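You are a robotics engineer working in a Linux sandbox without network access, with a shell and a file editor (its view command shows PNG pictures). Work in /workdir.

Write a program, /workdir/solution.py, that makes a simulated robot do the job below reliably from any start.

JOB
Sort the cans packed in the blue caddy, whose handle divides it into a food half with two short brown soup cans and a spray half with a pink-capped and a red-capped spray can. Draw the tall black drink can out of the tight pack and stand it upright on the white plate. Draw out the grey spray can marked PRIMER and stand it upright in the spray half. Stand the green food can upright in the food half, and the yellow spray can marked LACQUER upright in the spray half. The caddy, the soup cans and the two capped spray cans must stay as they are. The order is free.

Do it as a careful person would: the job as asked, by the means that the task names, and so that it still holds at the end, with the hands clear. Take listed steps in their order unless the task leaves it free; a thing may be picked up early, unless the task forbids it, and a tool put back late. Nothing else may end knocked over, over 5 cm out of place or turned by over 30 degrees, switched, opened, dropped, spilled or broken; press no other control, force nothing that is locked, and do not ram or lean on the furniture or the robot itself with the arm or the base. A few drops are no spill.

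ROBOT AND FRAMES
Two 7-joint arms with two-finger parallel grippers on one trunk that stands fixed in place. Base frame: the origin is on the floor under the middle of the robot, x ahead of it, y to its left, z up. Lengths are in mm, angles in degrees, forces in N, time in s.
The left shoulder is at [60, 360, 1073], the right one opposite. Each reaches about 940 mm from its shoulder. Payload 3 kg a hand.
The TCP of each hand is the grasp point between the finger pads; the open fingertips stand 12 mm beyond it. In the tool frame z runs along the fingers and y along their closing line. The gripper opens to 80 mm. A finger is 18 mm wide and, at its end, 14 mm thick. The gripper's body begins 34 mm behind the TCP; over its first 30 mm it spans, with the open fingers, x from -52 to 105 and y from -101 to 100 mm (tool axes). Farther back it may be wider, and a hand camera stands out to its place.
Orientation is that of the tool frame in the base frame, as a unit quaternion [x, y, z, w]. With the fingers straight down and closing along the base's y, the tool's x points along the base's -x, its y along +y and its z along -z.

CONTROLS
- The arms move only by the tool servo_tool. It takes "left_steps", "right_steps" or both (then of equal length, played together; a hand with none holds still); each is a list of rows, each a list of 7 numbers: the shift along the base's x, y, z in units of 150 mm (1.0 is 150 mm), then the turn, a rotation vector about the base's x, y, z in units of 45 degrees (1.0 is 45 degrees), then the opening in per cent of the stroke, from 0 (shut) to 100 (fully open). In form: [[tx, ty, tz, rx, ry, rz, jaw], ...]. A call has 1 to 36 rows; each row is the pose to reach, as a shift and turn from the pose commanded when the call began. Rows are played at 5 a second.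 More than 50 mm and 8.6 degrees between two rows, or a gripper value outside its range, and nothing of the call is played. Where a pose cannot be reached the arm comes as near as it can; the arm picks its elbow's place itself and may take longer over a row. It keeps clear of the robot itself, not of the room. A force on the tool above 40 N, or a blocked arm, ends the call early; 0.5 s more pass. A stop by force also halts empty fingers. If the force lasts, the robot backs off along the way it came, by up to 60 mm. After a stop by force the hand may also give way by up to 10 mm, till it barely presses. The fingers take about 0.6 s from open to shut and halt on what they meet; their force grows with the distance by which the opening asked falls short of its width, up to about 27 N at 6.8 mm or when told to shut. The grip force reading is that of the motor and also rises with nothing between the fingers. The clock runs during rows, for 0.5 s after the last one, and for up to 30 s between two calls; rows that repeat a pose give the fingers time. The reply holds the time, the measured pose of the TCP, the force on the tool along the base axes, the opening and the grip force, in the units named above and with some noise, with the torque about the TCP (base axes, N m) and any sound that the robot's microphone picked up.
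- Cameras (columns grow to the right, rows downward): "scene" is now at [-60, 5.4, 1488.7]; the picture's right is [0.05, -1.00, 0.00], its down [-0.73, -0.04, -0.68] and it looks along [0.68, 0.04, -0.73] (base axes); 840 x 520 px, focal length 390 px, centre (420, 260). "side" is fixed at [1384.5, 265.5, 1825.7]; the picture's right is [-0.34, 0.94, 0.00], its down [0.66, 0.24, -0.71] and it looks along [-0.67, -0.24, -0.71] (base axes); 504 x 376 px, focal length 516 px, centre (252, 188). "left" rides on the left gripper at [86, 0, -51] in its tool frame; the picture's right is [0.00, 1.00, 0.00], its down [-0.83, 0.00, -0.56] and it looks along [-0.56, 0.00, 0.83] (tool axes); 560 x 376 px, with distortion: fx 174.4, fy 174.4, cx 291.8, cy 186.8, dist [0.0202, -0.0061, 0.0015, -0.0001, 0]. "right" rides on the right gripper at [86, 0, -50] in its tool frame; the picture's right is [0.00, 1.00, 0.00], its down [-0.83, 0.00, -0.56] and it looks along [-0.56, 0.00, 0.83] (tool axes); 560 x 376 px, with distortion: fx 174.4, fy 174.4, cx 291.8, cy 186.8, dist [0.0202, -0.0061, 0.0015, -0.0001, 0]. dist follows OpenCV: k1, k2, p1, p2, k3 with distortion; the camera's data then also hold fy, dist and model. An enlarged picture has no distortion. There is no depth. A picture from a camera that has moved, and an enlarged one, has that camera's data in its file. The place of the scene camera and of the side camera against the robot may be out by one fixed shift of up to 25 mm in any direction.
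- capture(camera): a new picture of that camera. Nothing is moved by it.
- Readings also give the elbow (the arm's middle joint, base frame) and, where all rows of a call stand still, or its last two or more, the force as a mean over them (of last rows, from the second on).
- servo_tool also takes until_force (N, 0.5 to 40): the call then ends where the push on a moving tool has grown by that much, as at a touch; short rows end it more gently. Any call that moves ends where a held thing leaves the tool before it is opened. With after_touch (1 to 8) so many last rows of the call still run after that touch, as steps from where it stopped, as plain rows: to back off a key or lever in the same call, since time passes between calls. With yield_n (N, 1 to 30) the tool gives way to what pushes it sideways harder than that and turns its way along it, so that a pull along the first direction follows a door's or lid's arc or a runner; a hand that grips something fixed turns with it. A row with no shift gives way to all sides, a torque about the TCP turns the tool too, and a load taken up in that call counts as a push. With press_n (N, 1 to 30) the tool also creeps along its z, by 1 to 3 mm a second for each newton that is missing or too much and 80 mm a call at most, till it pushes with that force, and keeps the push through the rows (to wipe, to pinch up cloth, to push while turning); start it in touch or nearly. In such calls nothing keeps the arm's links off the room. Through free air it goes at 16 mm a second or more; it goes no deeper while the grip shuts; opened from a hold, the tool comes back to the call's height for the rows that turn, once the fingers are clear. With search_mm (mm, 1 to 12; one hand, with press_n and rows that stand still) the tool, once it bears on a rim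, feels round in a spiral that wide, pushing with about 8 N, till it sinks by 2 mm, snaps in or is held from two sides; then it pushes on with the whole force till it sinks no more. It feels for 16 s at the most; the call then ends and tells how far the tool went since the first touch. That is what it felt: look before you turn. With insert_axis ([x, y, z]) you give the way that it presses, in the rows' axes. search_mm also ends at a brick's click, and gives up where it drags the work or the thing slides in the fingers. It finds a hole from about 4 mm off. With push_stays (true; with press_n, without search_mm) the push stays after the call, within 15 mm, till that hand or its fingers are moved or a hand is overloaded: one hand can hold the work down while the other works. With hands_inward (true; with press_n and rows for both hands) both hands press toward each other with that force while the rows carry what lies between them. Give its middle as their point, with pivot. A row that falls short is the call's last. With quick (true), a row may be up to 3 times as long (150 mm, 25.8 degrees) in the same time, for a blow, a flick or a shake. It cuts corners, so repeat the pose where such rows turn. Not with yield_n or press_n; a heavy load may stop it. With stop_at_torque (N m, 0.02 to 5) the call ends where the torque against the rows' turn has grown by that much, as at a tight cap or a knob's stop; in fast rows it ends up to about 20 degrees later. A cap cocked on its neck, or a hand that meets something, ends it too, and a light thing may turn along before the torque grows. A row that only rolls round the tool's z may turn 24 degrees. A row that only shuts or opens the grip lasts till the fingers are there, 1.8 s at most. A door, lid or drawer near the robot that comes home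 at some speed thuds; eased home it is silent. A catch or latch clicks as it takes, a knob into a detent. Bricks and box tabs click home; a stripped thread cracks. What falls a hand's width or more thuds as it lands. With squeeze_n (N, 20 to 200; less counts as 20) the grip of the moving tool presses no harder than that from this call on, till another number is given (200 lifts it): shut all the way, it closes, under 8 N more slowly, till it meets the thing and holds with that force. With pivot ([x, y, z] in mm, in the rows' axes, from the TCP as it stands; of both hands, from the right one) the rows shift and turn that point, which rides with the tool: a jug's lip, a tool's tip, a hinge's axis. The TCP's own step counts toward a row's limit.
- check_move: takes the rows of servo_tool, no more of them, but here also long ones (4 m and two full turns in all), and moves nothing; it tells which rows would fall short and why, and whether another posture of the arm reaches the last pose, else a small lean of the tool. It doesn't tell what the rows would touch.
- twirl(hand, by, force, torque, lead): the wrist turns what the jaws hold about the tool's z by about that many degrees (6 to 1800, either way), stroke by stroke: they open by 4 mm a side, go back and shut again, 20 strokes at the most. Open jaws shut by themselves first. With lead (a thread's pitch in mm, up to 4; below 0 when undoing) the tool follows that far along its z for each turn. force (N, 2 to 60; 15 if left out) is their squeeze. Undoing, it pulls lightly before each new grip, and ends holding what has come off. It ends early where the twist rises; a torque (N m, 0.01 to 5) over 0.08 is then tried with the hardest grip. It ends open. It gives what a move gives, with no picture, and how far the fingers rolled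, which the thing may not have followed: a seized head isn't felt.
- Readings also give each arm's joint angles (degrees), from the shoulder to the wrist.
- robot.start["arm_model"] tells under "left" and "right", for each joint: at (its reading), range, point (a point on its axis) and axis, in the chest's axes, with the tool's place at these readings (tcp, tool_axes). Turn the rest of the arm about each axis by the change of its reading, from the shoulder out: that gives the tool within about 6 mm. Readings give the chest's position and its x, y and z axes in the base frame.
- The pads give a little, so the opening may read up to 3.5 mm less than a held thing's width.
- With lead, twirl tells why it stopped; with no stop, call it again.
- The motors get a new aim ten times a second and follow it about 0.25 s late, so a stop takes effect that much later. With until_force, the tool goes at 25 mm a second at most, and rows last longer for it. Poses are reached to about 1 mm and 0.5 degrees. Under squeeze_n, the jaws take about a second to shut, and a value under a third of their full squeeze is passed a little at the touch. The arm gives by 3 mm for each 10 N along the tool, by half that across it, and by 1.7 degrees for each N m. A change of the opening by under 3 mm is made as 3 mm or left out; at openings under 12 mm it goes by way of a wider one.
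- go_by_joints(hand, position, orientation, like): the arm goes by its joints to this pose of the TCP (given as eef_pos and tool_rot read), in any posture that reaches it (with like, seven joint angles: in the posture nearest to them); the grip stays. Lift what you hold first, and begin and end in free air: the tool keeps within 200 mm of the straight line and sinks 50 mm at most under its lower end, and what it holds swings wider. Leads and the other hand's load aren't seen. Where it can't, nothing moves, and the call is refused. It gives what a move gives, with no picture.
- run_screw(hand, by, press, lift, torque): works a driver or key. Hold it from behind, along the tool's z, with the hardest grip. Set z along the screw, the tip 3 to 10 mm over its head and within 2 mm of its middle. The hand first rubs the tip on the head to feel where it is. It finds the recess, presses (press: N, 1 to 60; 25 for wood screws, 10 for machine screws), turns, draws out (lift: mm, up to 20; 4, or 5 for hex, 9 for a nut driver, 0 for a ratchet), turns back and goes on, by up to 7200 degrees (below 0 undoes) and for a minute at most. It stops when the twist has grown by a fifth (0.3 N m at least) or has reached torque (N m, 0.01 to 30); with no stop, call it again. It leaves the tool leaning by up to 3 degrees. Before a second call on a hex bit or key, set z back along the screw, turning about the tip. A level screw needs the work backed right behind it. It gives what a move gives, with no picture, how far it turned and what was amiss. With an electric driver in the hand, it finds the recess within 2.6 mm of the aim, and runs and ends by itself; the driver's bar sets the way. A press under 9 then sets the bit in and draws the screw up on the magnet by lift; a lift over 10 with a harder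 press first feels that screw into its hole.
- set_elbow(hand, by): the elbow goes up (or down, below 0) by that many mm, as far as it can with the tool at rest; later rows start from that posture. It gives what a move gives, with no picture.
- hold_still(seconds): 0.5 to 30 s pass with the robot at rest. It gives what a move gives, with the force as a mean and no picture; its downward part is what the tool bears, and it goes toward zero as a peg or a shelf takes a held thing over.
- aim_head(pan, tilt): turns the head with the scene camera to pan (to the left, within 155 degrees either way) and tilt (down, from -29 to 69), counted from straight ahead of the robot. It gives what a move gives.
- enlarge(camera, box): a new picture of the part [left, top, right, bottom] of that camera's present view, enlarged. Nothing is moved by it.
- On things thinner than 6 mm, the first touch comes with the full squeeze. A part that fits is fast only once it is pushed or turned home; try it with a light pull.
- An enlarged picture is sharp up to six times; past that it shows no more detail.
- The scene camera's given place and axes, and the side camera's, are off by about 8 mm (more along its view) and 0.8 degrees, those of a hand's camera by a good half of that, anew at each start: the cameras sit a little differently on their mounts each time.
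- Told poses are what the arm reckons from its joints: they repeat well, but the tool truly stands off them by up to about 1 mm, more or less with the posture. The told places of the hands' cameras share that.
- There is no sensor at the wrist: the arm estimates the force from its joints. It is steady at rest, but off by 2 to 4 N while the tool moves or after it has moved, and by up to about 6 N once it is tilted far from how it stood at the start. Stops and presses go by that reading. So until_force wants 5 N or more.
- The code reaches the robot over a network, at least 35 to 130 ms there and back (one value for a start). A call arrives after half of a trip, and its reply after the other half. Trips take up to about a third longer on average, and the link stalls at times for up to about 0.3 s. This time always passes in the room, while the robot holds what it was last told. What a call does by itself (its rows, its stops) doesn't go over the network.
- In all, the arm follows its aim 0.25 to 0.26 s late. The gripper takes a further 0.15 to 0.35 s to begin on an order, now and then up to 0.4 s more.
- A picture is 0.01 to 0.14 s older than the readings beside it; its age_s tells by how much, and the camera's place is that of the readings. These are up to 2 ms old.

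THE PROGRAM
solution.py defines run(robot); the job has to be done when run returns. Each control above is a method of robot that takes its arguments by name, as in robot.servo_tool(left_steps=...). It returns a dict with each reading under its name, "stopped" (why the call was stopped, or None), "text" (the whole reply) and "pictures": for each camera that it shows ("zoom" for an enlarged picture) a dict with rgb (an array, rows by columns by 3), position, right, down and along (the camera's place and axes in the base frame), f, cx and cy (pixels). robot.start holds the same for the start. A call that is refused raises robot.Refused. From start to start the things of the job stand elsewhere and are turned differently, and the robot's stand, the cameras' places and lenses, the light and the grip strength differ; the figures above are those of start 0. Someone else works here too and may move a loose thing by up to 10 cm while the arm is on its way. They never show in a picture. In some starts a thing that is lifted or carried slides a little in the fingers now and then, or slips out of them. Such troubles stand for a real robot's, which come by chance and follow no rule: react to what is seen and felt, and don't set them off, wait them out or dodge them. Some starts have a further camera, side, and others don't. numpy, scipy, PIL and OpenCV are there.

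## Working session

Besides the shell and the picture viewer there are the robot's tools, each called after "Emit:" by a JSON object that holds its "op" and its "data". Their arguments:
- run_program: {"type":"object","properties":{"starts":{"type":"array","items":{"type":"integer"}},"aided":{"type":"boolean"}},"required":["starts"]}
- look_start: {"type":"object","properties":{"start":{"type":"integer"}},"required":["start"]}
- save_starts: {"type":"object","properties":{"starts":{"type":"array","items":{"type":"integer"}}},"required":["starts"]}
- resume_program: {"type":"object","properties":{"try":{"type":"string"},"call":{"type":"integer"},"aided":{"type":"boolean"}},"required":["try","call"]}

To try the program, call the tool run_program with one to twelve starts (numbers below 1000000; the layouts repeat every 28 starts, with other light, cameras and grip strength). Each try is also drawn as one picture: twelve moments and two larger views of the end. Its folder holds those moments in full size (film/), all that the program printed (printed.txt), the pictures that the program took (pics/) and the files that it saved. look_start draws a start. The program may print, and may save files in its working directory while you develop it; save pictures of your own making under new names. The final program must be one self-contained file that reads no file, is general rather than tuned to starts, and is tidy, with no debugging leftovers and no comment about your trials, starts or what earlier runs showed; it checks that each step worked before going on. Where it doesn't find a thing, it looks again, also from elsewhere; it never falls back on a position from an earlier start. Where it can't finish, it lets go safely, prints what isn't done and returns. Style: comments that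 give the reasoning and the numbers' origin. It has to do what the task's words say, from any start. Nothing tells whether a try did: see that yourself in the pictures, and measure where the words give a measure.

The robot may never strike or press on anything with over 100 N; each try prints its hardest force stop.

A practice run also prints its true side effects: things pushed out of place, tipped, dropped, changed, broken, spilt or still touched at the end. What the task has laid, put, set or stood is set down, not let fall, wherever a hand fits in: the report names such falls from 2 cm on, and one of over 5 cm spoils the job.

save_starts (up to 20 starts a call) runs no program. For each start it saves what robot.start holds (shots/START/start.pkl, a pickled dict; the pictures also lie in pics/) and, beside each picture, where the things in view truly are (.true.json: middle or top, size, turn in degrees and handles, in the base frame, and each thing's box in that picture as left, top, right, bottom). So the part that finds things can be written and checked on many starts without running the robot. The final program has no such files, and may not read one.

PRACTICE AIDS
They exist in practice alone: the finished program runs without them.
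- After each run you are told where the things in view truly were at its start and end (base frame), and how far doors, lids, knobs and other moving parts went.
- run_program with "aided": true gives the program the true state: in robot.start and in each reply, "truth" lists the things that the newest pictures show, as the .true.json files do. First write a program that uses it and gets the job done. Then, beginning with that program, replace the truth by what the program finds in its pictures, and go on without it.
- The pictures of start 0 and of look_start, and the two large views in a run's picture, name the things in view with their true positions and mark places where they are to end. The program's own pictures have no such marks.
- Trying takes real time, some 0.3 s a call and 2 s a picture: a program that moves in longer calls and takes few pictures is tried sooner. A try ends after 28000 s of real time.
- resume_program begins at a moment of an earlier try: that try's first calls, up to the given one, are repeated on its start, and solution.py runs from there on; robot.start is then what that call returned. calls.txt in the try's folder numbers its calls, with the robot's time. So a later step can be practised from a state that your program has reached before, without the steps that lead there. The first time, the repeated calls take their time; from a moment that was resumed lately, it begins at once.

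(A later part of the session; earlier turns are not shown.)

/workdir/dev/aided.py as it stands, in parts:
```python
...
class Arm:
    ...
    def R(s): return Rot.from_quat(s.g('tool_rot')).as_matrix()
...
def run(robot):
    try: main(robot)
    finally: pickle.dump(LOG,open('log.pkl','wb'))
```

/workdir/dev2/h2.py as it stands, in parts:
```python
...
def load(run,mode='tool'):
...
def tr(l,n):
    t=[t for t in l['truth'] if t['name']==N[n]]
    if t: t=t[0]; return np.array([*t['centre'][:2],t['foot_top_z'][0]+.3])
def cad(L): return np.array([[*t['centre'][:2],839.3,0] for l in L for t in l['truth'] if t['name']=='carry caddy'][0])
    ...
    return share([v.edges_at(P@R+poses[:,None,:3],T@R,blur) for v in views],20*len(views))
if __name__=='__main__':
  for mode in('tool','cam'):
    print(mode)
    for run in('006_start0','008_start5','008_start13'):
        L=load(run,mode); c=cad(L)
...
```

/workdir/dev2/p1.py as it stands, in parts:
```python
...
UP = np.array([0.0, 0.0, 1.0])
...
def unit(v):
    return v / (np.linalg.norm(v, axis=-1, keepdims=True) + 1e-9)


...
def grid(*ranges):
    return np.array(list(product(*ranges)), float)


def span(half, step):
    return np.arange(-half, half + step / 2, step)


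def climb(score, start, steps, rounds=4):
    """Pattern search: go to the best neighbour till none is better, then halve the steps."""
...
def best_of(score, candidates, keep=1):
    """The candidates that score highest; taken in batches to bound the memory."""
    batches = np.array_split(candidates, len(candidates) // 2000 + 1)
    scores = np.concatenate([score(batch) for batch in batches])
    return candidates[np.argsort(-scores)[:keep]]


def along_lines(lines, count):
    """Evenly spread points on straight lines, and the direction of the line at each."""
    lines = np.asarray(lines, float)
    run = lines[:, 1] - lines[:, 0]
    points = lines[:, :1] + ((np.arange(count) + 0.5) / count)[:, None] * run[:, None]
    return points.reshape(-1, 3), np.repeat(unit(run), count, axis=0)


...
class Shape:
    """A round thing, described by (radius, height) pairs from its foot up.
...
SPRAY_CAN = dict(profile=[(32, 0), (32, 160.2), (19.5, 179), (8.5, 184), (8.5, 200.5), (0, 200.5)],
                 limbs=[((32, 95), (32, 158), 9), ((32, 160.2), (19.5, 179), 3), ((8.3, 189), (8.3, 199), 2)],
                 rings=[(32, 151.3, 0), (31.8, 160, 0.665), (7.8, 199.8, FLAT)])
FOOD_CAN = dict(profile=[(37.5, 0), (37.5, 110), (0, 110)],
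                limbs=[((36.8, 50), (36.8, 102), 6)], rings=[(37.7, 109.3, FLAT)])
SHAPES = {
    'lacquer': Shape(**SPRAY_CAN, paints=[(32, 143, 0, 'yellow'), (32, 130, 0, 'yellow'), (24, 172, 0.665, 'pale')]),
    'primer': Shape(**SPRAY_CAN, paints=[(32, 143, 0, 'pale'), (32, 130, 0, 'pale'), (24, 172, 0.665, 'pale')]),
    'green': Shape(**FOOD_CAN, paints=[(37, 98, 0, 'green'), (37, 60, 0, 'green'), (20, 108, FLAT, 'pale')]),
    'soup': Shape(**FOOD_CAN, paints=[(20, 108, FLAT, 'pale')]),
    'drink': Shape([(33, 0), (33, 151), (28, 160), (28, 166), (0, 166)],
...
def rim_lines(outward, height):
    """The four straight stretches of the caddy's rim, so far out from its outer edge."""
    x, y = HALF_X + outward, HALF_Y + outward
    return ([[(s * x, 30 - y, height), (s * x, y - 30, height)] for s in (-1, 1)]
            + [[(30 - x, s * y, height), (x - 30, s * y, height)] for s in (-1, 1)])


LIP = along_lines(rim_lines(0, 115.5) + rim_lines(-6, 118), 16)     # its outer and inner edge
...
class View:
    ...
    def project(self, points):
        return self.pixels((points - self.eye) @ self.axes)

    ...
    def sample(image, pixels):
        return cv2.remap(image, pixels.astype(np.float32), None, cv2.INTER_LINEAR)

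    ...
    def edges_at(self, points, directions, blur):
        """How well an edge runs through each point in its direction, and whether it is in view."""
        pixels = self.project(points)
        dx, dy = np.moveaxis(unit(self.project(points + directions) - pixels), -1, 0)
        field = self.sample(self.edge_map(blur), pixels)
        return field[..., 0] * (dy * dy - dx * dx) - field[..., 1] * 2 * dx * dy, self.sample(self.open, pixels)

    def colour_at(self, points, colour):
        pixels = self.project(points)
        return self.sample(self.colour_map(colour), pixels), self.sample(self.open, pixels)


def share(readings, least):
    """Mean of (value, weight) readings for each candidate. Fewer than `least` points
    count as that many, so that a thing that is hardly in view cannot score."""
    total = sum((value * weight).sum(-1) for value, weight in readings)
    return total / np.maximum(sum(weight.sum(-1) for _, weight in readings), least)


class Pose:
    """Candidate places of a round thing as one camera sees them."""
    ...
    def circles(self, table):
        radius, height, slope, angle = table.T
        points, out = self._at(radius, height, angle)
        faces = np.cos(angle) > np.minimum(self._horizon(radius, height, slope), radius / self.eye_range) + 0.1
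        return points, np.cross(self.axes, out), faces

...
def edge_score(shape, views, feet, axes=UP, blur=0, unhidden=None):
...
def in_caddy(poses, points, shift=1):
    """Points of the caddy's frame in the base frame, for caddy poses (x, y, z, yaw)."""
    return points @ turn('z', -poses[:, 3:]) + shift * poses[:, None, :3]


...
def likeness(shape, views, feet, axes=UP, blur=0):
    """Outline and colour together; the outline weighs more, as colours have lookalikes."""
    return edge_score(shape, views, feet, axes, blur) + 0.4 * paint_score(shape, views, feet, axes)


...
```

```bash
cd /workdir/dev2; cat > h9.py <<'E'
from h2 import *
IN=along_lines(rim_lines(-3,116),16)[0]; OUT=along_lines(rim_lines(3,116),16)[0]
def fit2(views, near,k):
    def score(poses, blur):
        points, directions = in_caddy(poses, LIP[0]), in_caddy(poses, LIP[1], 0)
        least=40*len(views)
        return (share([view.edges_at(points, directions, blur) for view in views], least)
          +k*(share([v.colour_at(in_caddy(poses,IN),'blue') for v in views],least/2)-share([v.colour_at(in_caddy(poses,OUT),'blue') for v in views],least/2)))
    around = near + grid(span(12, 4), span(12, 4), span(16, 4), span(4, 2))
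    fits = [climb(lambda p: score(p, 0), start, (1.5, 1.5, 1.5, 0.5)) for start in best_of(lambda p: score(p, 1.5), around, 6)]
    return max(fits, key=lambda fit: fit[1])
for run in('006_start0','008_start5','008_start13'):
    L=load(run); c=cad(L); t=time.time()
    for name,S in(('left',[0,1,2,5]),('right',[6,7,9,11]),('all',[0,1,2,5,6,7,9,11])):
        V=[L[i]['v'] for i in S]; o=''
        for k in(0,.5,1):
            b,sc=fit2(V,c+[5,-3,6,1],k); o+=f'{(b-c).round(1)} {sc:.2f} | '
        print(run,name,o)
        o=''
        for n,q in dict(primer=(-59,-36,4),drink=(-58,36,4),soup=(-59,-113,4),red=(59,49,4),pink=(52,116,4),lacquer=0,green=0,plate=0).items():
            f=c[:3]+q if q else [tr(l,n) for l in L[:12] if tr(l,n) is not None][0]
            b,sc=climb(lambda p:edge_score(SHAPES[n],V,p,blur=1.5),f,(2,2,2),1); b,sc=climb(lambda p:edge_score(SHAPES[n],V,p),b,(1,1,1),3)
            o+=f'{n[:3]} {(b-f)[2]:.1f}({sc:.2f}) '
        print('     z:',o)
    print(time.time()-t)
E
python3 h9.py
```

```text
006_start0 left [ 0.4 -0.5  0.1 -0.2] 0.52 | [ 4.4 -0.1 -1.4 -0.3] 0.75 | [ 4.1 -0.2 -2.  -0.2] 1.01 | 
     z: pri -0.5(0.62) dri -1.2(0.59) sou -0.2(0.62) red 0.5(0.57) pin -1.2(0.58) lac -2.5(0.55) gre -2.8(0.52) pla -2.0(0.50) 
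006_start0 right [ 0.8 -1.5  4.9  0.4] 0.56 | [ 1.  -0.9  4.   0.4] 0.75 | [4.  0.4 0.3 0.4] 0.97 | 
     z: pri 0.0(0.56) dri 1.5(0.32) sou 4.2(0.66) red 2.5(0.52) pin 1.5(0.29) lac 0.2(0.59) gre -2.0(0.58) pla 0.0(0.72) 
006_start0 all [ 1.  -0.2  1.8  0.1] 0.52 | [ 4.2  0.2 -0.7  0. ] 0.73 | [ 4.1  0.2 -1.1 -0.1] 0.97 | 
     z: pri 0.0(0.59) dri 2.0(0.47) sou 0.0(0.62) red 1.8(0.54) pin 0.8(0.52) lac -1.5(0.56) gre -2.0(0.54) pla -2.0(0.59) 
8.760426759719849
008_start5 left [4.4 0.2 1.  0.1] 0.50 | [ 1.8  0.6 -0.7  0.8] 0.73 | [ 2.1  0.1 -2.   0.1] 0.98 | 
     z: pri -0.2(0.60) dri -0.2(0.55) sou 1.0(0.59) red 0.8(0.49) pin -2.2(0.51) lac -0.5(0.48) gre -1.0(0.40) pla -3.0(0.65) 
008_start5 right [ 1.6 -1.7  3.3 -0.2] 0.58 | [ 1.6 -1.6  2.9 -0.1] 0.80 | [ 4.2 -0.9  0.  -0.2] 1.04 | 
     z: pri -1.0(0.58) dri -2.2(0.29) sou 1.8(0.69) red 3.5(0.56) pin -3.0(0.27) lac -0.5(0.54) gre -2.8(0.57) pla 1.0(0.74) 
008_start5 all [ 1.4 -0.7  1.9  0. ] 0.52 | [ 4.  -0.4 -0.2 -0.2] 0.74 | [ 3.2 -0.1 -1.4  0. ] 0.99 | 
     z: pri -1.2(0.59) dri -0.2(0.41) sou 0.0(0.62) red -1.0(0.51) pin -1.8(0.49) lac -2.2(0.50) gre -2.0(0.48) pla -1.2(0.65) 
7.690982818603516
008_start13 left [ 0.6 -1.2  1.4 -0.6] 0.53 | [ 0.8 -1.4  0.2 -0.6] 0.78 | [ 1.8 -1.3 -0.3 -0.8] 1.05 | 
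     z: pri 0.2(0.63) dri -0.5(0.58) sou 1.0(0.60) red -0.8(0.56) pin -3.0(0.60) lac -0.2(0.51) gre 3.0(0.50) pla 0.8(0.69) 
008_start13 right [-1.1 -0.1  1.4  0.2] 0.51 | [ 2.5  0.6 -0.4  0.3] 0.76 | [ 2.5  0.8 -0.8  0.3] 1.03 | 
     z: pri -1.0(0.55) dri -3.5(0.25) sou 4.0(0.64) red 0.0(0.49) pin -2.0(0.27) lac -1.5(0.53) gre -2.8(0.57) pla -0.8(0.69) 
008_start13 all [ 0.1 -0.8  2.2 -0.2] 0.51 | [ 1.4 -0.5  0.9 -0.1] 0.75 | [ 2.3 -0.3  0.4 -0.1] 1.00 | 
     z: pri 0.5(0.57) dri -0.2(0.42) sou 1.0(0.61) red 1.8(0.48) pin -0.5(0.54) lac 0.5(0.51) gre -8.2(0.45) pla 1.5(0.67) 
7.998182773590088
```

```bash
cd /workdir/dev2; cat > h10.py <<'E'
from h2 import *
L=load('008_start5'); c=cad(L); ims=[]
for i in(0,5):
    v=L[i]['v']; k=4
    im=cv2.resize(v.rgb[...,::-1].astype(np.uint8),None,fx=k,fy=k,interpolation=cv2.INTER_CUBIC)
    for o,h,col in((0,115.5,(0,0,255)),(-6,118,(0,255,255))):
        P=in_caddy(c[None],along_lines(rim_lines(o,h),12)[0])[0]; U=(v.project(P)+.5)*k
        for u in U: cv2.circle(im,tuple(u.round().astype(int)),2,col,-1)
    a=U.min(0).astype(int)-40; a=np.maximum(a,0); ims.append(im[a[1]:a[1]+760,a[0]:a[0]+1250])
cv2.imwrite('../v/m2.png',np.vstack([cv2.copyMakeBorder(i,0,0,0,1250-i.shape[1],0) for i in ims]))
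E
python3 h10.py
```

```text
(no output)
```

View /workdir/v/m2.png

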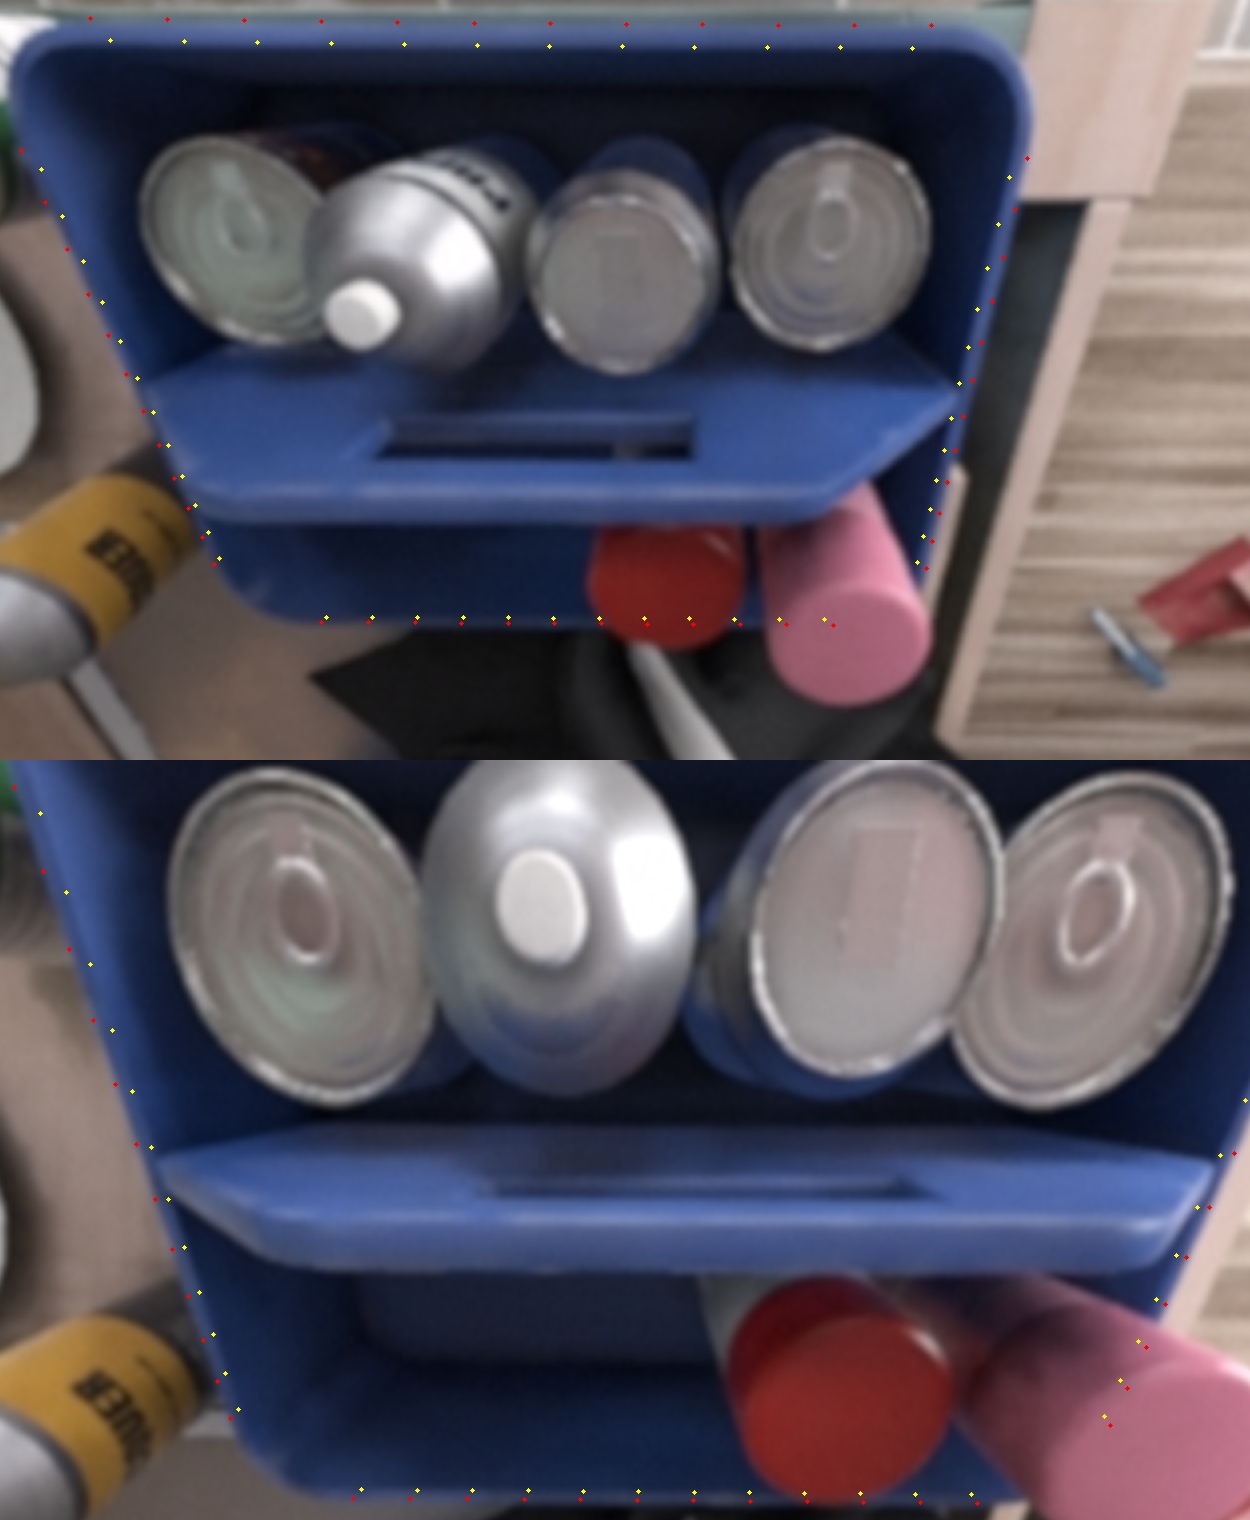

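```bash
cd /workdir/dev2; cat > h11.py <<'E'
from h2 import *
def bars(o=-3,h=115,r=3,H=204,Rr=7,sl=True):
    lines=rim_lines(o,h)+[[(0,-95,H),(0,95,H)]]*2+([[(0,s*170,H-74+SL),(0,s*115,H-6.4+SL)] for s in(-1,1)] if sl else [])
    P,T=along_lines(lines,12); return P,T,np.repeat([r]*4+[Rr]*(len(lines)-4),12)
SL=-12
def sc(views,poses,B,blur,sel=slice(None)):
    P,T=in_caddy(poses,B[0][sel]),in_caddy(poses,B[1][sel],0); rd=[]
    for v in views:
        n=unit(np.cross(T,P-v.eye)); n*=np.sign(n[...,2:])
        rd.append(v.edges_at(P+n*B[2][sel,None],T,blur))
    return share(rd,P.shape[1]/3*len(views))
if __name__=='__main__':
  D=[]
  for run in('006_start0','008_start5','008_start13'):
    L=load(run); D.append(([l['v'] for l in L[:12]],cad(L)))
  def tot(B,sel): return np.mean([sc(V,c[None],B,0,sel)[0] for V,c in D])
  r=sorted([(round(tot(bars(o-r_,h-r_,r_),slice(0,48)),3),o,h,r_) for o in np.arange(-2,2.1,1) for h in np.arange(116,122) for r_ in(0,1,2,3,4,5)],reverse=True); print([tuple(map(float,x)) for x in r[:8]])
  r=sorted([(round(tot(bars(H=h-r_,Rr=r_),slice(48,72)),3),h,r_) for h in np.arange(208,215,.5) for r_ in(4,5,6,7,8,9)],reverse=True); print([tuple(map(float,x)) for x in r[:8]])
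  for SL in range(-24,4,2): print(SL,round(tot(bars(),slice(72,96)),2),end='; ')
E
python3 h11.py
```

```text
[(0.556, -2.0, 120.0, 2.0), (0.553, -2.0, 121.0, 2.0), (0.55, -1.0, 119.0, 3.0), (0.549, 0.0, 119.0, 3.0), (0.549, -1.0, 120.0, 3.0), (0.548, 0.0, 118.0, 3.0), (0.547, -1.0, 120.0, 2.0), (0.547, -1.0, 119.0, 2.0)]
[(0.662, 211.5, 5.0), (0.659, 211.0, 6.0), (0.659, 210.5, 6.0), (0.658, 212.0, 5.0), (0.658, 211.0, 5.0), (0.651, 211.5, 6.0), (0.651, 210.0, 6.0), (0.649, 210.5, 5.0)]
-24 0.34; -22 0.41; -20 0.53; -18 0.62; -16 0.64; -14 0.6; -12 0.52; -10 0.4; -8 0.28; -6 0.18; -4 0.11; -2 0.08; 0 0.08; 2 0.08; 
```

```bash
cd /workdir/dev2; cat > h12.py <<'E'
from h11 import *
import h11
h11.SL=-16.5
rng=np.random.default_rng(0)
for nm,B in(('a',bars(-3.5,116,3,205,6)),('b',bars(-4,118,2,205,6))):
  for run in('006_start0','008_start5','008_start13'):
    L=load(run); c=cad(L); t=time.time(); o=''
    for name,S in(('left',[0,1,2,5]),('right',[6,7,9,11]),('all',[0,1,2,5,6,7,9,11])):
        V=[L[i]['v'] for i in S]; near=c+rng.uniform(-1,1,4)*[8,8,10,2]
        around = near + grid(span(12, 4), span(12, 4), span(16, 4), span(4, 2))
        fits = [climb(lambda p: sc(V,p,B,0), start, (1.5, 1.5, 1.5, 0.5)) for start in best_of(lambda p: sc(V,p,B,1.5), around, 6)]
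        b,s=max(fits,key=lambda f:f[1]); o+=f'{name} {(b-c).round(1)} {s:.2f} | '
    print(nm,run,o,round(time.time()-t,1))
E
python3 h12.py
```

```text
a 006_start0 left [-0.1 -0.1 -0.3 -0.2] 0.65 | right [-0.9 -0.8  2.3  0.2] 0.61 | all [-0.2  0.1  0.2  0.1] 0.62 |  2.5
a 008_start5 left [0.5 0.3 0.2 0.1] 0.61 | right [ 0.1 -0.6  0.9 -0.1] 0.64 | all [0.3 0.1 0.3 0.1] 0.62 |  2.3
a 008_start13 left [ 0.1 -1.3  0.3 -0.3] 0.65 | right [-2.3  0.3  1.5  0.6] 0.59 | all [-0.2 -0.8  0.4 -0.3] 0.60 |  2.0
b 006_start0 left [-0.4 -0.2  0.2 -0.3] 0.65 | right [-1.  -1.1  2.6  0.2] 0.62 | all [-0.5 -0.2  0.7  0.1] 0.63 |  2.5
b 008_start5 left [0.5 0.4 0.4 0.1] 0.61 | right [-0.1 -1.3  1.5 -0.1] 0.65 | all [ 0.2 -0.2  0.5  0. ] 0.62 |  2.3
b 008_start13 left [ 0.2 -1.4  0.1 -0.4] 0.65 | right [-2.7 -0.3  2.4  0.5] 0.59 | all [-0.5 -0.6  0.9 -0.2] 0.60 |  2.2
```

```bash
cd /workdir/dev2; cat > h13.py <<'E'
from h2 import *
L=load('008_start5'); T={l['tag']:l for l in L}; print(list(T))
ims=[cv2.resize(T[t]['pic']['rgb'][...,::-1],(520,349)) for t in('lacquer_held','primer_over','drink_held','green_held','drink_way','drink_over','green_over','pinch_done','primer_back')]
cv2.imwrite('../v/m3.png',np.vstack([np.hstack(ims[i:i+3]) for i in(0,3,6)]))
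E
python3 h13.py
```

```text
['cal', 'lacquer_hover', 'lacquer_pre', 'lacquer_at', 'lacquer_held', 'lacquer_over', 'lacquer_low', 'lacquer_back', 'pinch_hover', 'pinch_pre', 'pinch_at', 'pinch_done', 'primer_hover', 'primer_pre', 'primer_at', 'primer_held', 'primer_over', 'primer_low', 'primer_back', 'drink_hover', 'drink_pre', 'drink_at', 'drink_held', 'drink_way', 'drink_over', 'drink_low', 'drink_back', 'plate_done', 'green_hover', 'green_pre', 'green_at', 'green_held', 'green_over', 'green_low', 'green_back', 'end']
```

View /workdir/v/m3.png

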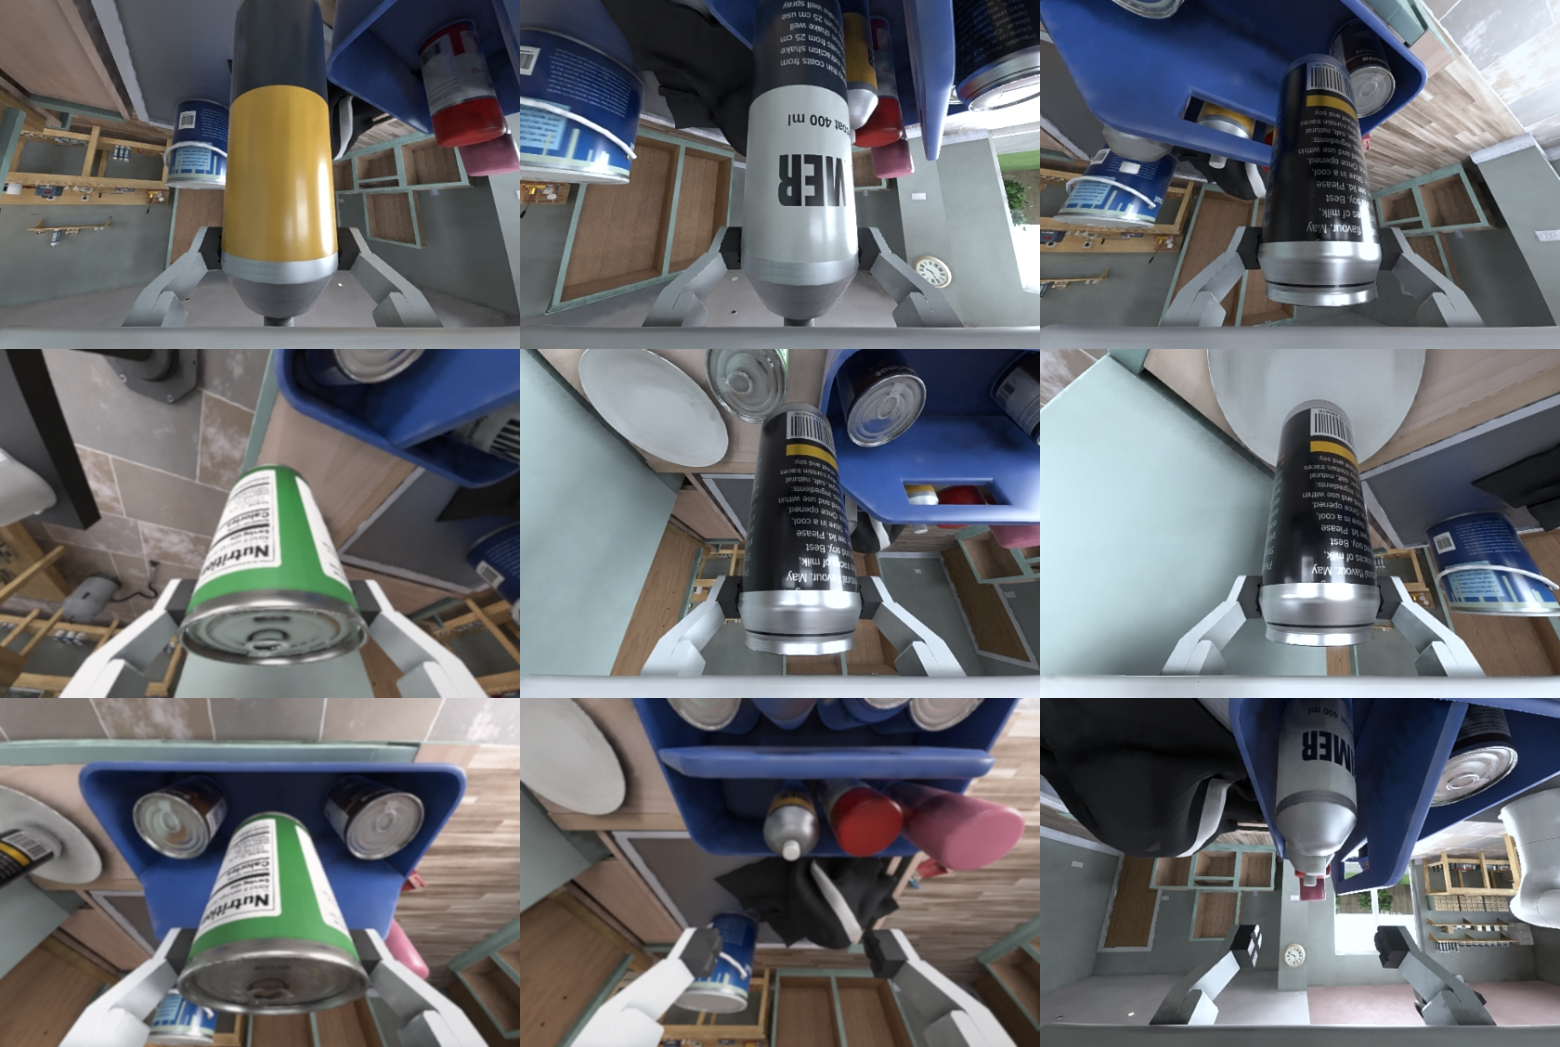

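```bash
cd /workdir/dev2; cat > h14.py <<'E'
from h2 import *
S2=dict(SHAPES)
SP=dict(SPRAY_CAN); SP['rings']=SP['rings']+[(32,71.2,0)]
FC=dict(FOOD_CAN); FC['rings']=FC['rings']+[(37,103,0)]
for n in('lacquer','primer'): S2[n]=Shape(**SP,paints=[])
S2['green']=Shape(**FC,paints=[])
H=dict(lacquer=(152,5),primer=(152,5),drink=(143,4),green=(92,3))
for run in('006_start0','008_start5','008_start13'):
    L=load(run); c=cad(L)
    for l in L[12:]:
        n,k=l['tag'].split('_')[0],l['tag'].split('_')[-1]
        if k not in('held','over','low','way') or n not in H: continue
        h,a=H[n]; R=l['R']; f=l['p']+a*R[:,2]-h*UP; o=''
        for SS in(SHAPES,S2):
            G=grid(span(2,2),span(25,1)); F=f+G[:,:1]*np.cross(R[:,1],UP)-G[:,1:]*UP
            s=edge_score(SS[n],[l['v']],F,blur=.7); b=G[s.argmax()]; m=abs(G[:,1]-b[1])>4
            o+=f'{b} {s.max():.2f}/{s[m].max():.2f}@{G[m][s[m].argmax()][1]:.0f} | '
        print(run[-3:],l['tag'],o)
        if n=='drink':
            p=[tr(q,'plate') for q in L[:12] if tr(q,'plate') is not None][0]
            F=p+[40,30,0]+grid(span(120,4),span(120,4),[0]); V=[l['v']]; S=SHAPES['plate']
            fits=[climb(lambda f: edge_score(S,V,f),st,(1.5,1.5,0),3)[0] for st in best_of(lambda f: likeness(S,V,f,blur=1.5),F,6)]
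            sc=likeness(S,V,np.array(fits)); F=F[np.linalg.norm(F-p,axis=1)>20]
            print('      plate',(fits[sc.argmax()]-p).round(1),sc.max().round(2),'wrong',likeness(S,V,F).max().round(2))
E
python3 h14.py
```

```text
rt0 lacquer_held [2. 1.] 0.50/0.30@-7 | [2. 1.] 0.56/0.30@10 | 
rt0 lacquer_over [2. 1.] 0.46/0.33@10 | [2. 1.] 0.53/0.31@10 | 
rt0 lacquer_low [2. 1.] 0.46/0.31@9 | [2. 1.] 0.38/0.25@9 | 
rt0 primer_held [0. 0.] 0.41/0.29@8 | [2. 0.] 0.40/0.26@9 | 
rt0 primer_over [ 2. -6.] 0.35/0.28@-14 | [ 2. -9.] 0.32/0.24@-4 | 
rt0 primer_low [  2. -10.] 0.23/0.17@-1 | [  0. -22.] 0.18/0.16@-8 | 
rt0 drink_held [0. 1.] 0.42/0.33@-14 | [0. 1.] 0.42/0.33@-14 | 
      plate [108.4 100.5   0. ] 0.31 wrong 0.27
rt0 drink_way [0. 1.] 0.48/0.31@7 | [0. 1.] 0.48/0.31@7 | 
      plate [ 3.5 -1.   0. ] 1.16 wrong 0.76
rt0 drink_over [0. 3.] 0.47/0.39@10 | [0. 3.] 0.47/0.39@10 | 
      plate [ 1.5 -1.4  0. ] 0.86 wrong 0.7
rt0 drink_low [0. 3.] 0.49/0.37@9 | [0. 3.] 0.49/0.37@9 | 
      plate [ 1.9 -0.9  0. ] 0.77 wrong 0.66
rt0 green_held [0. 2.] 0.53/0.42@7 | [0. 2.] 0.52/0.46@7 | 
rt0 green_over [-2.  5.] 0.56/0.44@13 | [0. 2.] 0.52/0.49@7 | 
rt0 green_low [-2.  1.] 0.63/0.50@6 | [0. 2.] 0.57/0.45@7 | 
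rt5 lacquer_held [2. 0.] 0.54/0.35@9 | [2. 0.] 0.56/0.27@9 | 
rt5 lacquer_over [0. 1.] 0.49/0.36@9 | [2. 0.] 0.49/0.28@9 | 
rt5 lacquer_low [2. 0.] 0.47/0.35@9 | [2. 0.] 0.38/0.27@9 | 
rt5 primer_held [0. 0.] 0.41/0.33@-8 | [0. 0.] 0.47/0.33@9 | 
rt5 primer_over [0. 0.] 0.41/0.28@-8 | [0. 0.] 0.45/0.27@8 | 
rt5 primer_low [ 2. -1.] 0.36/0.22@-9 | [ 2. -1.] 0.30/0.21@-8 | 
rt5 drink_held [2. 1.] 0.54/0.38@8 | [2. 1.] 0.54/0.38@8 | 
      plate [168.   61.1   0. ] 0.44 wrong 0.42
rt5 drink_way [0. 1.] 0.50/0.37@7 | [0. 1.] 0.50/0.37@7 | 
      plate [ 0.2 -0.5  0. ] 1.22 wrong 0.71
rt5 drink_over [0. 4.] 0.45/0.42@-12 | [0. 4.] 0.45/0.42@-12 | 
      plate [39.4 83.8  0. ] 0.72 wrong 0.69
rt5 drink_low [0. 4.] 0.45/0.43@10 | [0. 4.] 0.45/0.43@10 | 
      plate [ 0.8 -0.5  0. ] 0.87 wrong 0.68
rt5 green_held [-2.  0.] 0.51/0.43@5 | [-2.  4.] 0.49/0.39@25 | 
rt5 green_over [-2.  0.] 0.56/0.43@5 | [-2.  4.] 0.48/0.39@24 | 
rt5 green_low [-2.  0.] 0.52/0.32@10 | [-2.  0.] 0.45/0.31@5 | 
t13 lacquer_held [2. 0.] 0.53/0.34@8 | [2. 0.] 0.58/0.26@8 | 
t13 lacquer_over [2. 0.] 0.44/0.34@9 | [2. 0.] 0.50/0.26@9 | 
t13 lacquer_low [2. 0.] 0.49/0.35@8 | [2. 0.] 0.39/0.27@8 | 
t13 primer_held [0. 0.] 0.40/0.32@9 | [0. 0.] 0.47/0.28@9 | 
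t13 primer_over [0. 0.] 0.37/0.31@9 | [0. 0.] 0.45/0.27@9 | 
t13 primer_low [0. 0.] 0.37/0.28@8 | [0. 0.] 0.45/0.25@8 | 
t13 drink_held [ 0. 22.] 0.48/0.43@0 | [ 0. 22.] 0.48/0.43@0 | 
      plate [92.1 52.1  0. ] 0.4 wrong 0.39
t13 drink_way [0. 0.] 0.52/0.44@22 | [0. 0.] 0.52/0.44@22 | 
      plate [1.2 0.2 0. ] 1.21 wrong 0.71
t13 drink_over [ 2. 22.] 0.56/0.47@0 | [ 2. 22.] 0.56/0.47@0 | 
      plate [-0.8 -1.2  0. ] 0.79 wrong 0.68
t13 drink_low [ 2. 22.] 0.51/0.44@-1 | [ 2. 22.] 0.51/0.44@-1 | 
      plate [ 0.4 -1.2  0. ] 0.86 wrong 0.63
t13 green_held [-2.  4.] 0.55/0.40@11 | [-2.  4.] 0.48/0.35@-1 | 
t13 green_over [-2.  0.] 0.54/0.44@5 | [0. 0.] 0.47/0.43@5 | 
t13 green_low [-2.  0.] 0.55/0.26@5 | [0. 0.] 0.48/0.28@-19 | 
```

```bash
cd /workdir/dev2; cat > h15.py <<'E'
from h2 import *
H=dict(lacquer=(152,5),primer=(152,5),drink=(143,4),green=(92,3))
def face(view,shape,foot):
    top=shape.profile[1,1]
    table=grid([shape.radius],np.arange(top-100,top+1,1),[0],np.radians(span(36,4)))
    points=Pose(view,foot[None],UP).circles(table)[0].reshape(101,-1,3)
    strip=np.log(view.sample(view.rgb,view.project(points))+20)
    steps=np.diff(cv2.GaussianBlur(strip,(0,0),1),axis=0)
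    return unit(np.tanh(steps*8).ravel())
for run in('006_start0','008_start5','008_start13'):
    L=load(run); c=cad(L)
    for l in L[12:]:
        n,k=l['tag'].split('_')[0],l['tag'].split('_')[-1]
        if k not in('at','held','over','low','way') or n not in H: continue
        h,a=H[n]; R=l['R']; f=l['p']+a*R[:,2]-h*UP
        if k=='at': ref=face(l['v'],SHAPES[n],f); ref2=face(l['v'],SHAPES[n],f+12*UP); continue
        G=np.arange(-20,26); o=''
        for r in(ref,ref2):
            s=np.array([face(l['v'],SHAPES[n],f-g*UP)@r for g in G]); b=G[s.argmax()]; m=abs(G-b)>4
            o+=f'{b} {s.max():.2f}/{s[m].max():.2f} | '
        print(run[-3:],l['tag'],o)
E
python3 h15.py
```

```text
rt0 lacquer_held 0 0.75/0.20 | -11 0.75/0.14 | 
rt0 lacquer_over 1 0.82/0.20 | -11 0.82/0.15 | 
rt0 lacquer_low 1 0.51/0.23 | -11 0.50/0.12 | 
rt0 primer_held 0 0.78/0.22 | -12 0.87/0.20 | 
rt0 primer_over -5 0.64/0.15 | -17 0.70/0.21 | 
rt0 primer_low -19 0.20/0.13 | 25 0.15/0.12 | 
rt0 drink_held 0 0.74/0.63 | -12 0.83/0.59 | 
rt0 drink_way 0 0.73/0.64 | -12 0.80/0.58 | 
rt0 drink_over 2 0.66/0.65 | -10 0.69/0.61 | 
rt0 drink_low 2 0.67/0.66 | -10 0.72/0.62 | 
rt0 green_held 1 0.59/0.11 | -11 0.59/0.11 | 
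rt0 green_over 1 0.55/0.16 | -11 0.58/0.12 | 
rt0 green_low 1 0.47/0.07 | -11 0.45/0.11 | 
rt5 lacquer_held 0 0.96/0.11 | -12 0.93/0.16 | 
rt5 lacquer_over 0 0.94/0.13 | -12 0.93/0.17 | 
rt5 lacquer_low 0 0.35/0.17 | -12 0.46/0.19 | 
rt5 primer_held 0 0.88/0.25 | -12 0.87/0.25 | 
rt5 primer_over 0 0.87/0.26 | -12 0.87/0.25 | 
rt5 primer_low 0 0.77/0.34 | -12 0.80/0.24 | 
rt5 drink_held 0 0.55/0.46 | -12 0.66/0.39 | 
rt5 drink_way 0 0.52/0.49 | -12 0.63/0.38 | 
rt5 drink_over 3 0.52/0.49 | -10 0.57/0.41 | 
rt5 drink_low 3 0.53/0.47 | -10 0.57/0.41 | 
rt5 green_held 0 0.91/0.28 | -12 0.86/0.20 | 
rt5 green_over 0 0.89/0.30 | -12 0.74/0.19 | 
rt5 green_low 0 0.50/0.23 | -12 0.43/0.13 | 
t13 lacquer_held 0 0.96/0.35 | -12 0.95/0.13 | 
t13 lacquer_over 0 0.92/0.41 | -12 0.91/0.16 | 
t13 lacquer_low 0 0.28/0.23 | -12 0.36/0.12 | 
t13 primer_held 0 0.86/0.23 | -12 0.87/0.18 | 
t13 primer_over 0 0.86/0.25 | -12 0.86/0.20 | 
t13 primer_low 0 0.79/0.29 | -12 0.80/0.21 | 
t13 drink_held 0 0.77/0.61 | -12 0.85/0.55 | 
t13 drink_way 0 0.76/0.63 | -12 0.83/0.56 | 
t13 drink_over 0 0.77/0.64 | -12 0.83/0.58 | 
t13 drink_low 0 0.75/0.59 | -12 0.82/0.55 | 
t13 green_held 1 0.53/0.15 | -11 0.57/0.15 | 
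t13 green_over 1 0.54/0.22 | -11 0.55/0.15 | 
t13 green_low 1 0.33/0.22 | -11 0.29/0.10 | 
```

```bash
cd /workdir; grep -n -A12 "primer plan" runs/006_start0/printed.txt | cut -c1-170; diff runs/006_start0/solution.py runs/008_start5/solution.py | cut -c1-200 | head -30
```

```text
23:primer plan 40 45 2.8
24-   hold primer 116.8 rel [  3.   2. -64.] tilt 0 foot 843.0 w 63.6 ff 26.8 F [0.5 0.4 1.2]
25-   hold primer 117.8 rel [  2.   2. -65.] tilt 0 foot 853.0 w 63.6 ff 27.3 F [ 1.9  0.1 -2.1]
26-   hold primer 119.0 rel [  2.   2. -65.] tilt 0 foot 882.0 w 63.6 ff 26.8 F [ 1.9  1.1 -2.9]
27-   hold primer 122.4 rel [  2.   2. -64.] tilt 0 foot 1074.0 w 63.6 ff 27.0 F [ 2.2  0.5 -2.6]
28-   hold primer 124.9 rel [  2.   3. -65.] tilt 0 foot 1073.0 w 63.0 ff 26.0 F [ 1.6  0.9 -1.4]
29-  STOP 126.6 stopped in row 6 (right hand): the force on the tool passed its limit at 44 N (the readings are from after the stop); the commanded pose is now the me
30-   hold primer 126.6 rel [  6.   7. -57.] tilt 5 foot 1023.0 w 63.3 ff 26.7 F [ 1.8  0.7 -2.5]
31-  STOP 128.3 stopped in row 5 (right hand): the force on the tool passed its limit at 50 N (the readings are from after the stop); the commanded pose is now the me
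32-   hold primer 128.3 rel [  7.  12. -54.] tilt 9 foot 1019.0 w 63.0 ff 26.3 F [ 2.3 -0.3 -0.4]
33-  STOP 129.5 stopped in row 4 (right hand): the force on the tool passed its limit at 46 N (the readings are from after the stop); the commanded pose is now the me
34-   hold primer 129.5 rel [ 12.  25. -48.] tilt 21 foot 1020.0 w 63.0 ff 25.6 F [-1.   2.6 -2.2]
35-   hold primer 137.4 rel [  7.  25. -48.] tilt 20 foot 963.0 w 63.0 ff 25.6 F [ 0.3  1.3 -2.3]
82c82
<     def go(s,p=None,R=None,step=30,turn=7,**kw):
---
>     def go(s,p=None,R=None,step=45,turn=8,**kw):
91a92,102
>     def path(s,*legs,**kw):
>         P=[]; p0,R0=s.p,s.R
>         for p,R,step in legs:
>             R=R0 if R is None else R; p=np.asarray(p,float); rv=Rot.from_matrix(R@R0.T).as_rotvec()
>             n=max(1,int(np.ceil(max(np.linalg.norm(p-p0)/step,np.degrees(np.linalg.norm(rv))/7.5))))
>             P+=[(p0+(p-p0)*i/n,Rot.from_rotvec(rv*i/n).as_matrix()@R0) for i in range(1,n+1)]; p0,R0=p,R
>         for i in range(0,len(P),22):
>             st=s.play([s.row(*q) for q in P[i:i+22]],**kw)
>             if st: return st
>         e=np.linalg.norm(s.p-p); a=np.degrees(Rot.from_matrix(R@s.R.T).magnitude())
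>         if e>3 or a>2: print('  SHORT',np.round(e,1),np.round(a,1),s.g('joint angles'))
123c134
<         A.go([*A.p[:2],max(A.p[2],1140)]); A.go(hov,R); A.look(name+'_hover',W)
---
>         A.path(([*A.p[:2],max(A.p[2],1140)],None,40),(hov,R,45)); A.look(name+'_hover',W)
127c138
<         A.go(p,R,step=5,until_force=6); A.look(name+'_at',W)
---
>         A.go(p,R,step=12); A.look(name+'_at',W)
129c140
<         A.held=name; A.grip(0,6,squeeze_n=200); return yaw,pitch
---
>         A.held=name; A.grip(2*SHAPES[name][0,0]-9,4); return yaw,pitch
131,133c142,144
<     p,R=gpose(foot,h,yaw,pitch,a); A.go(p+12*UP,R,step=15); A.look(name+'_low',W)
```

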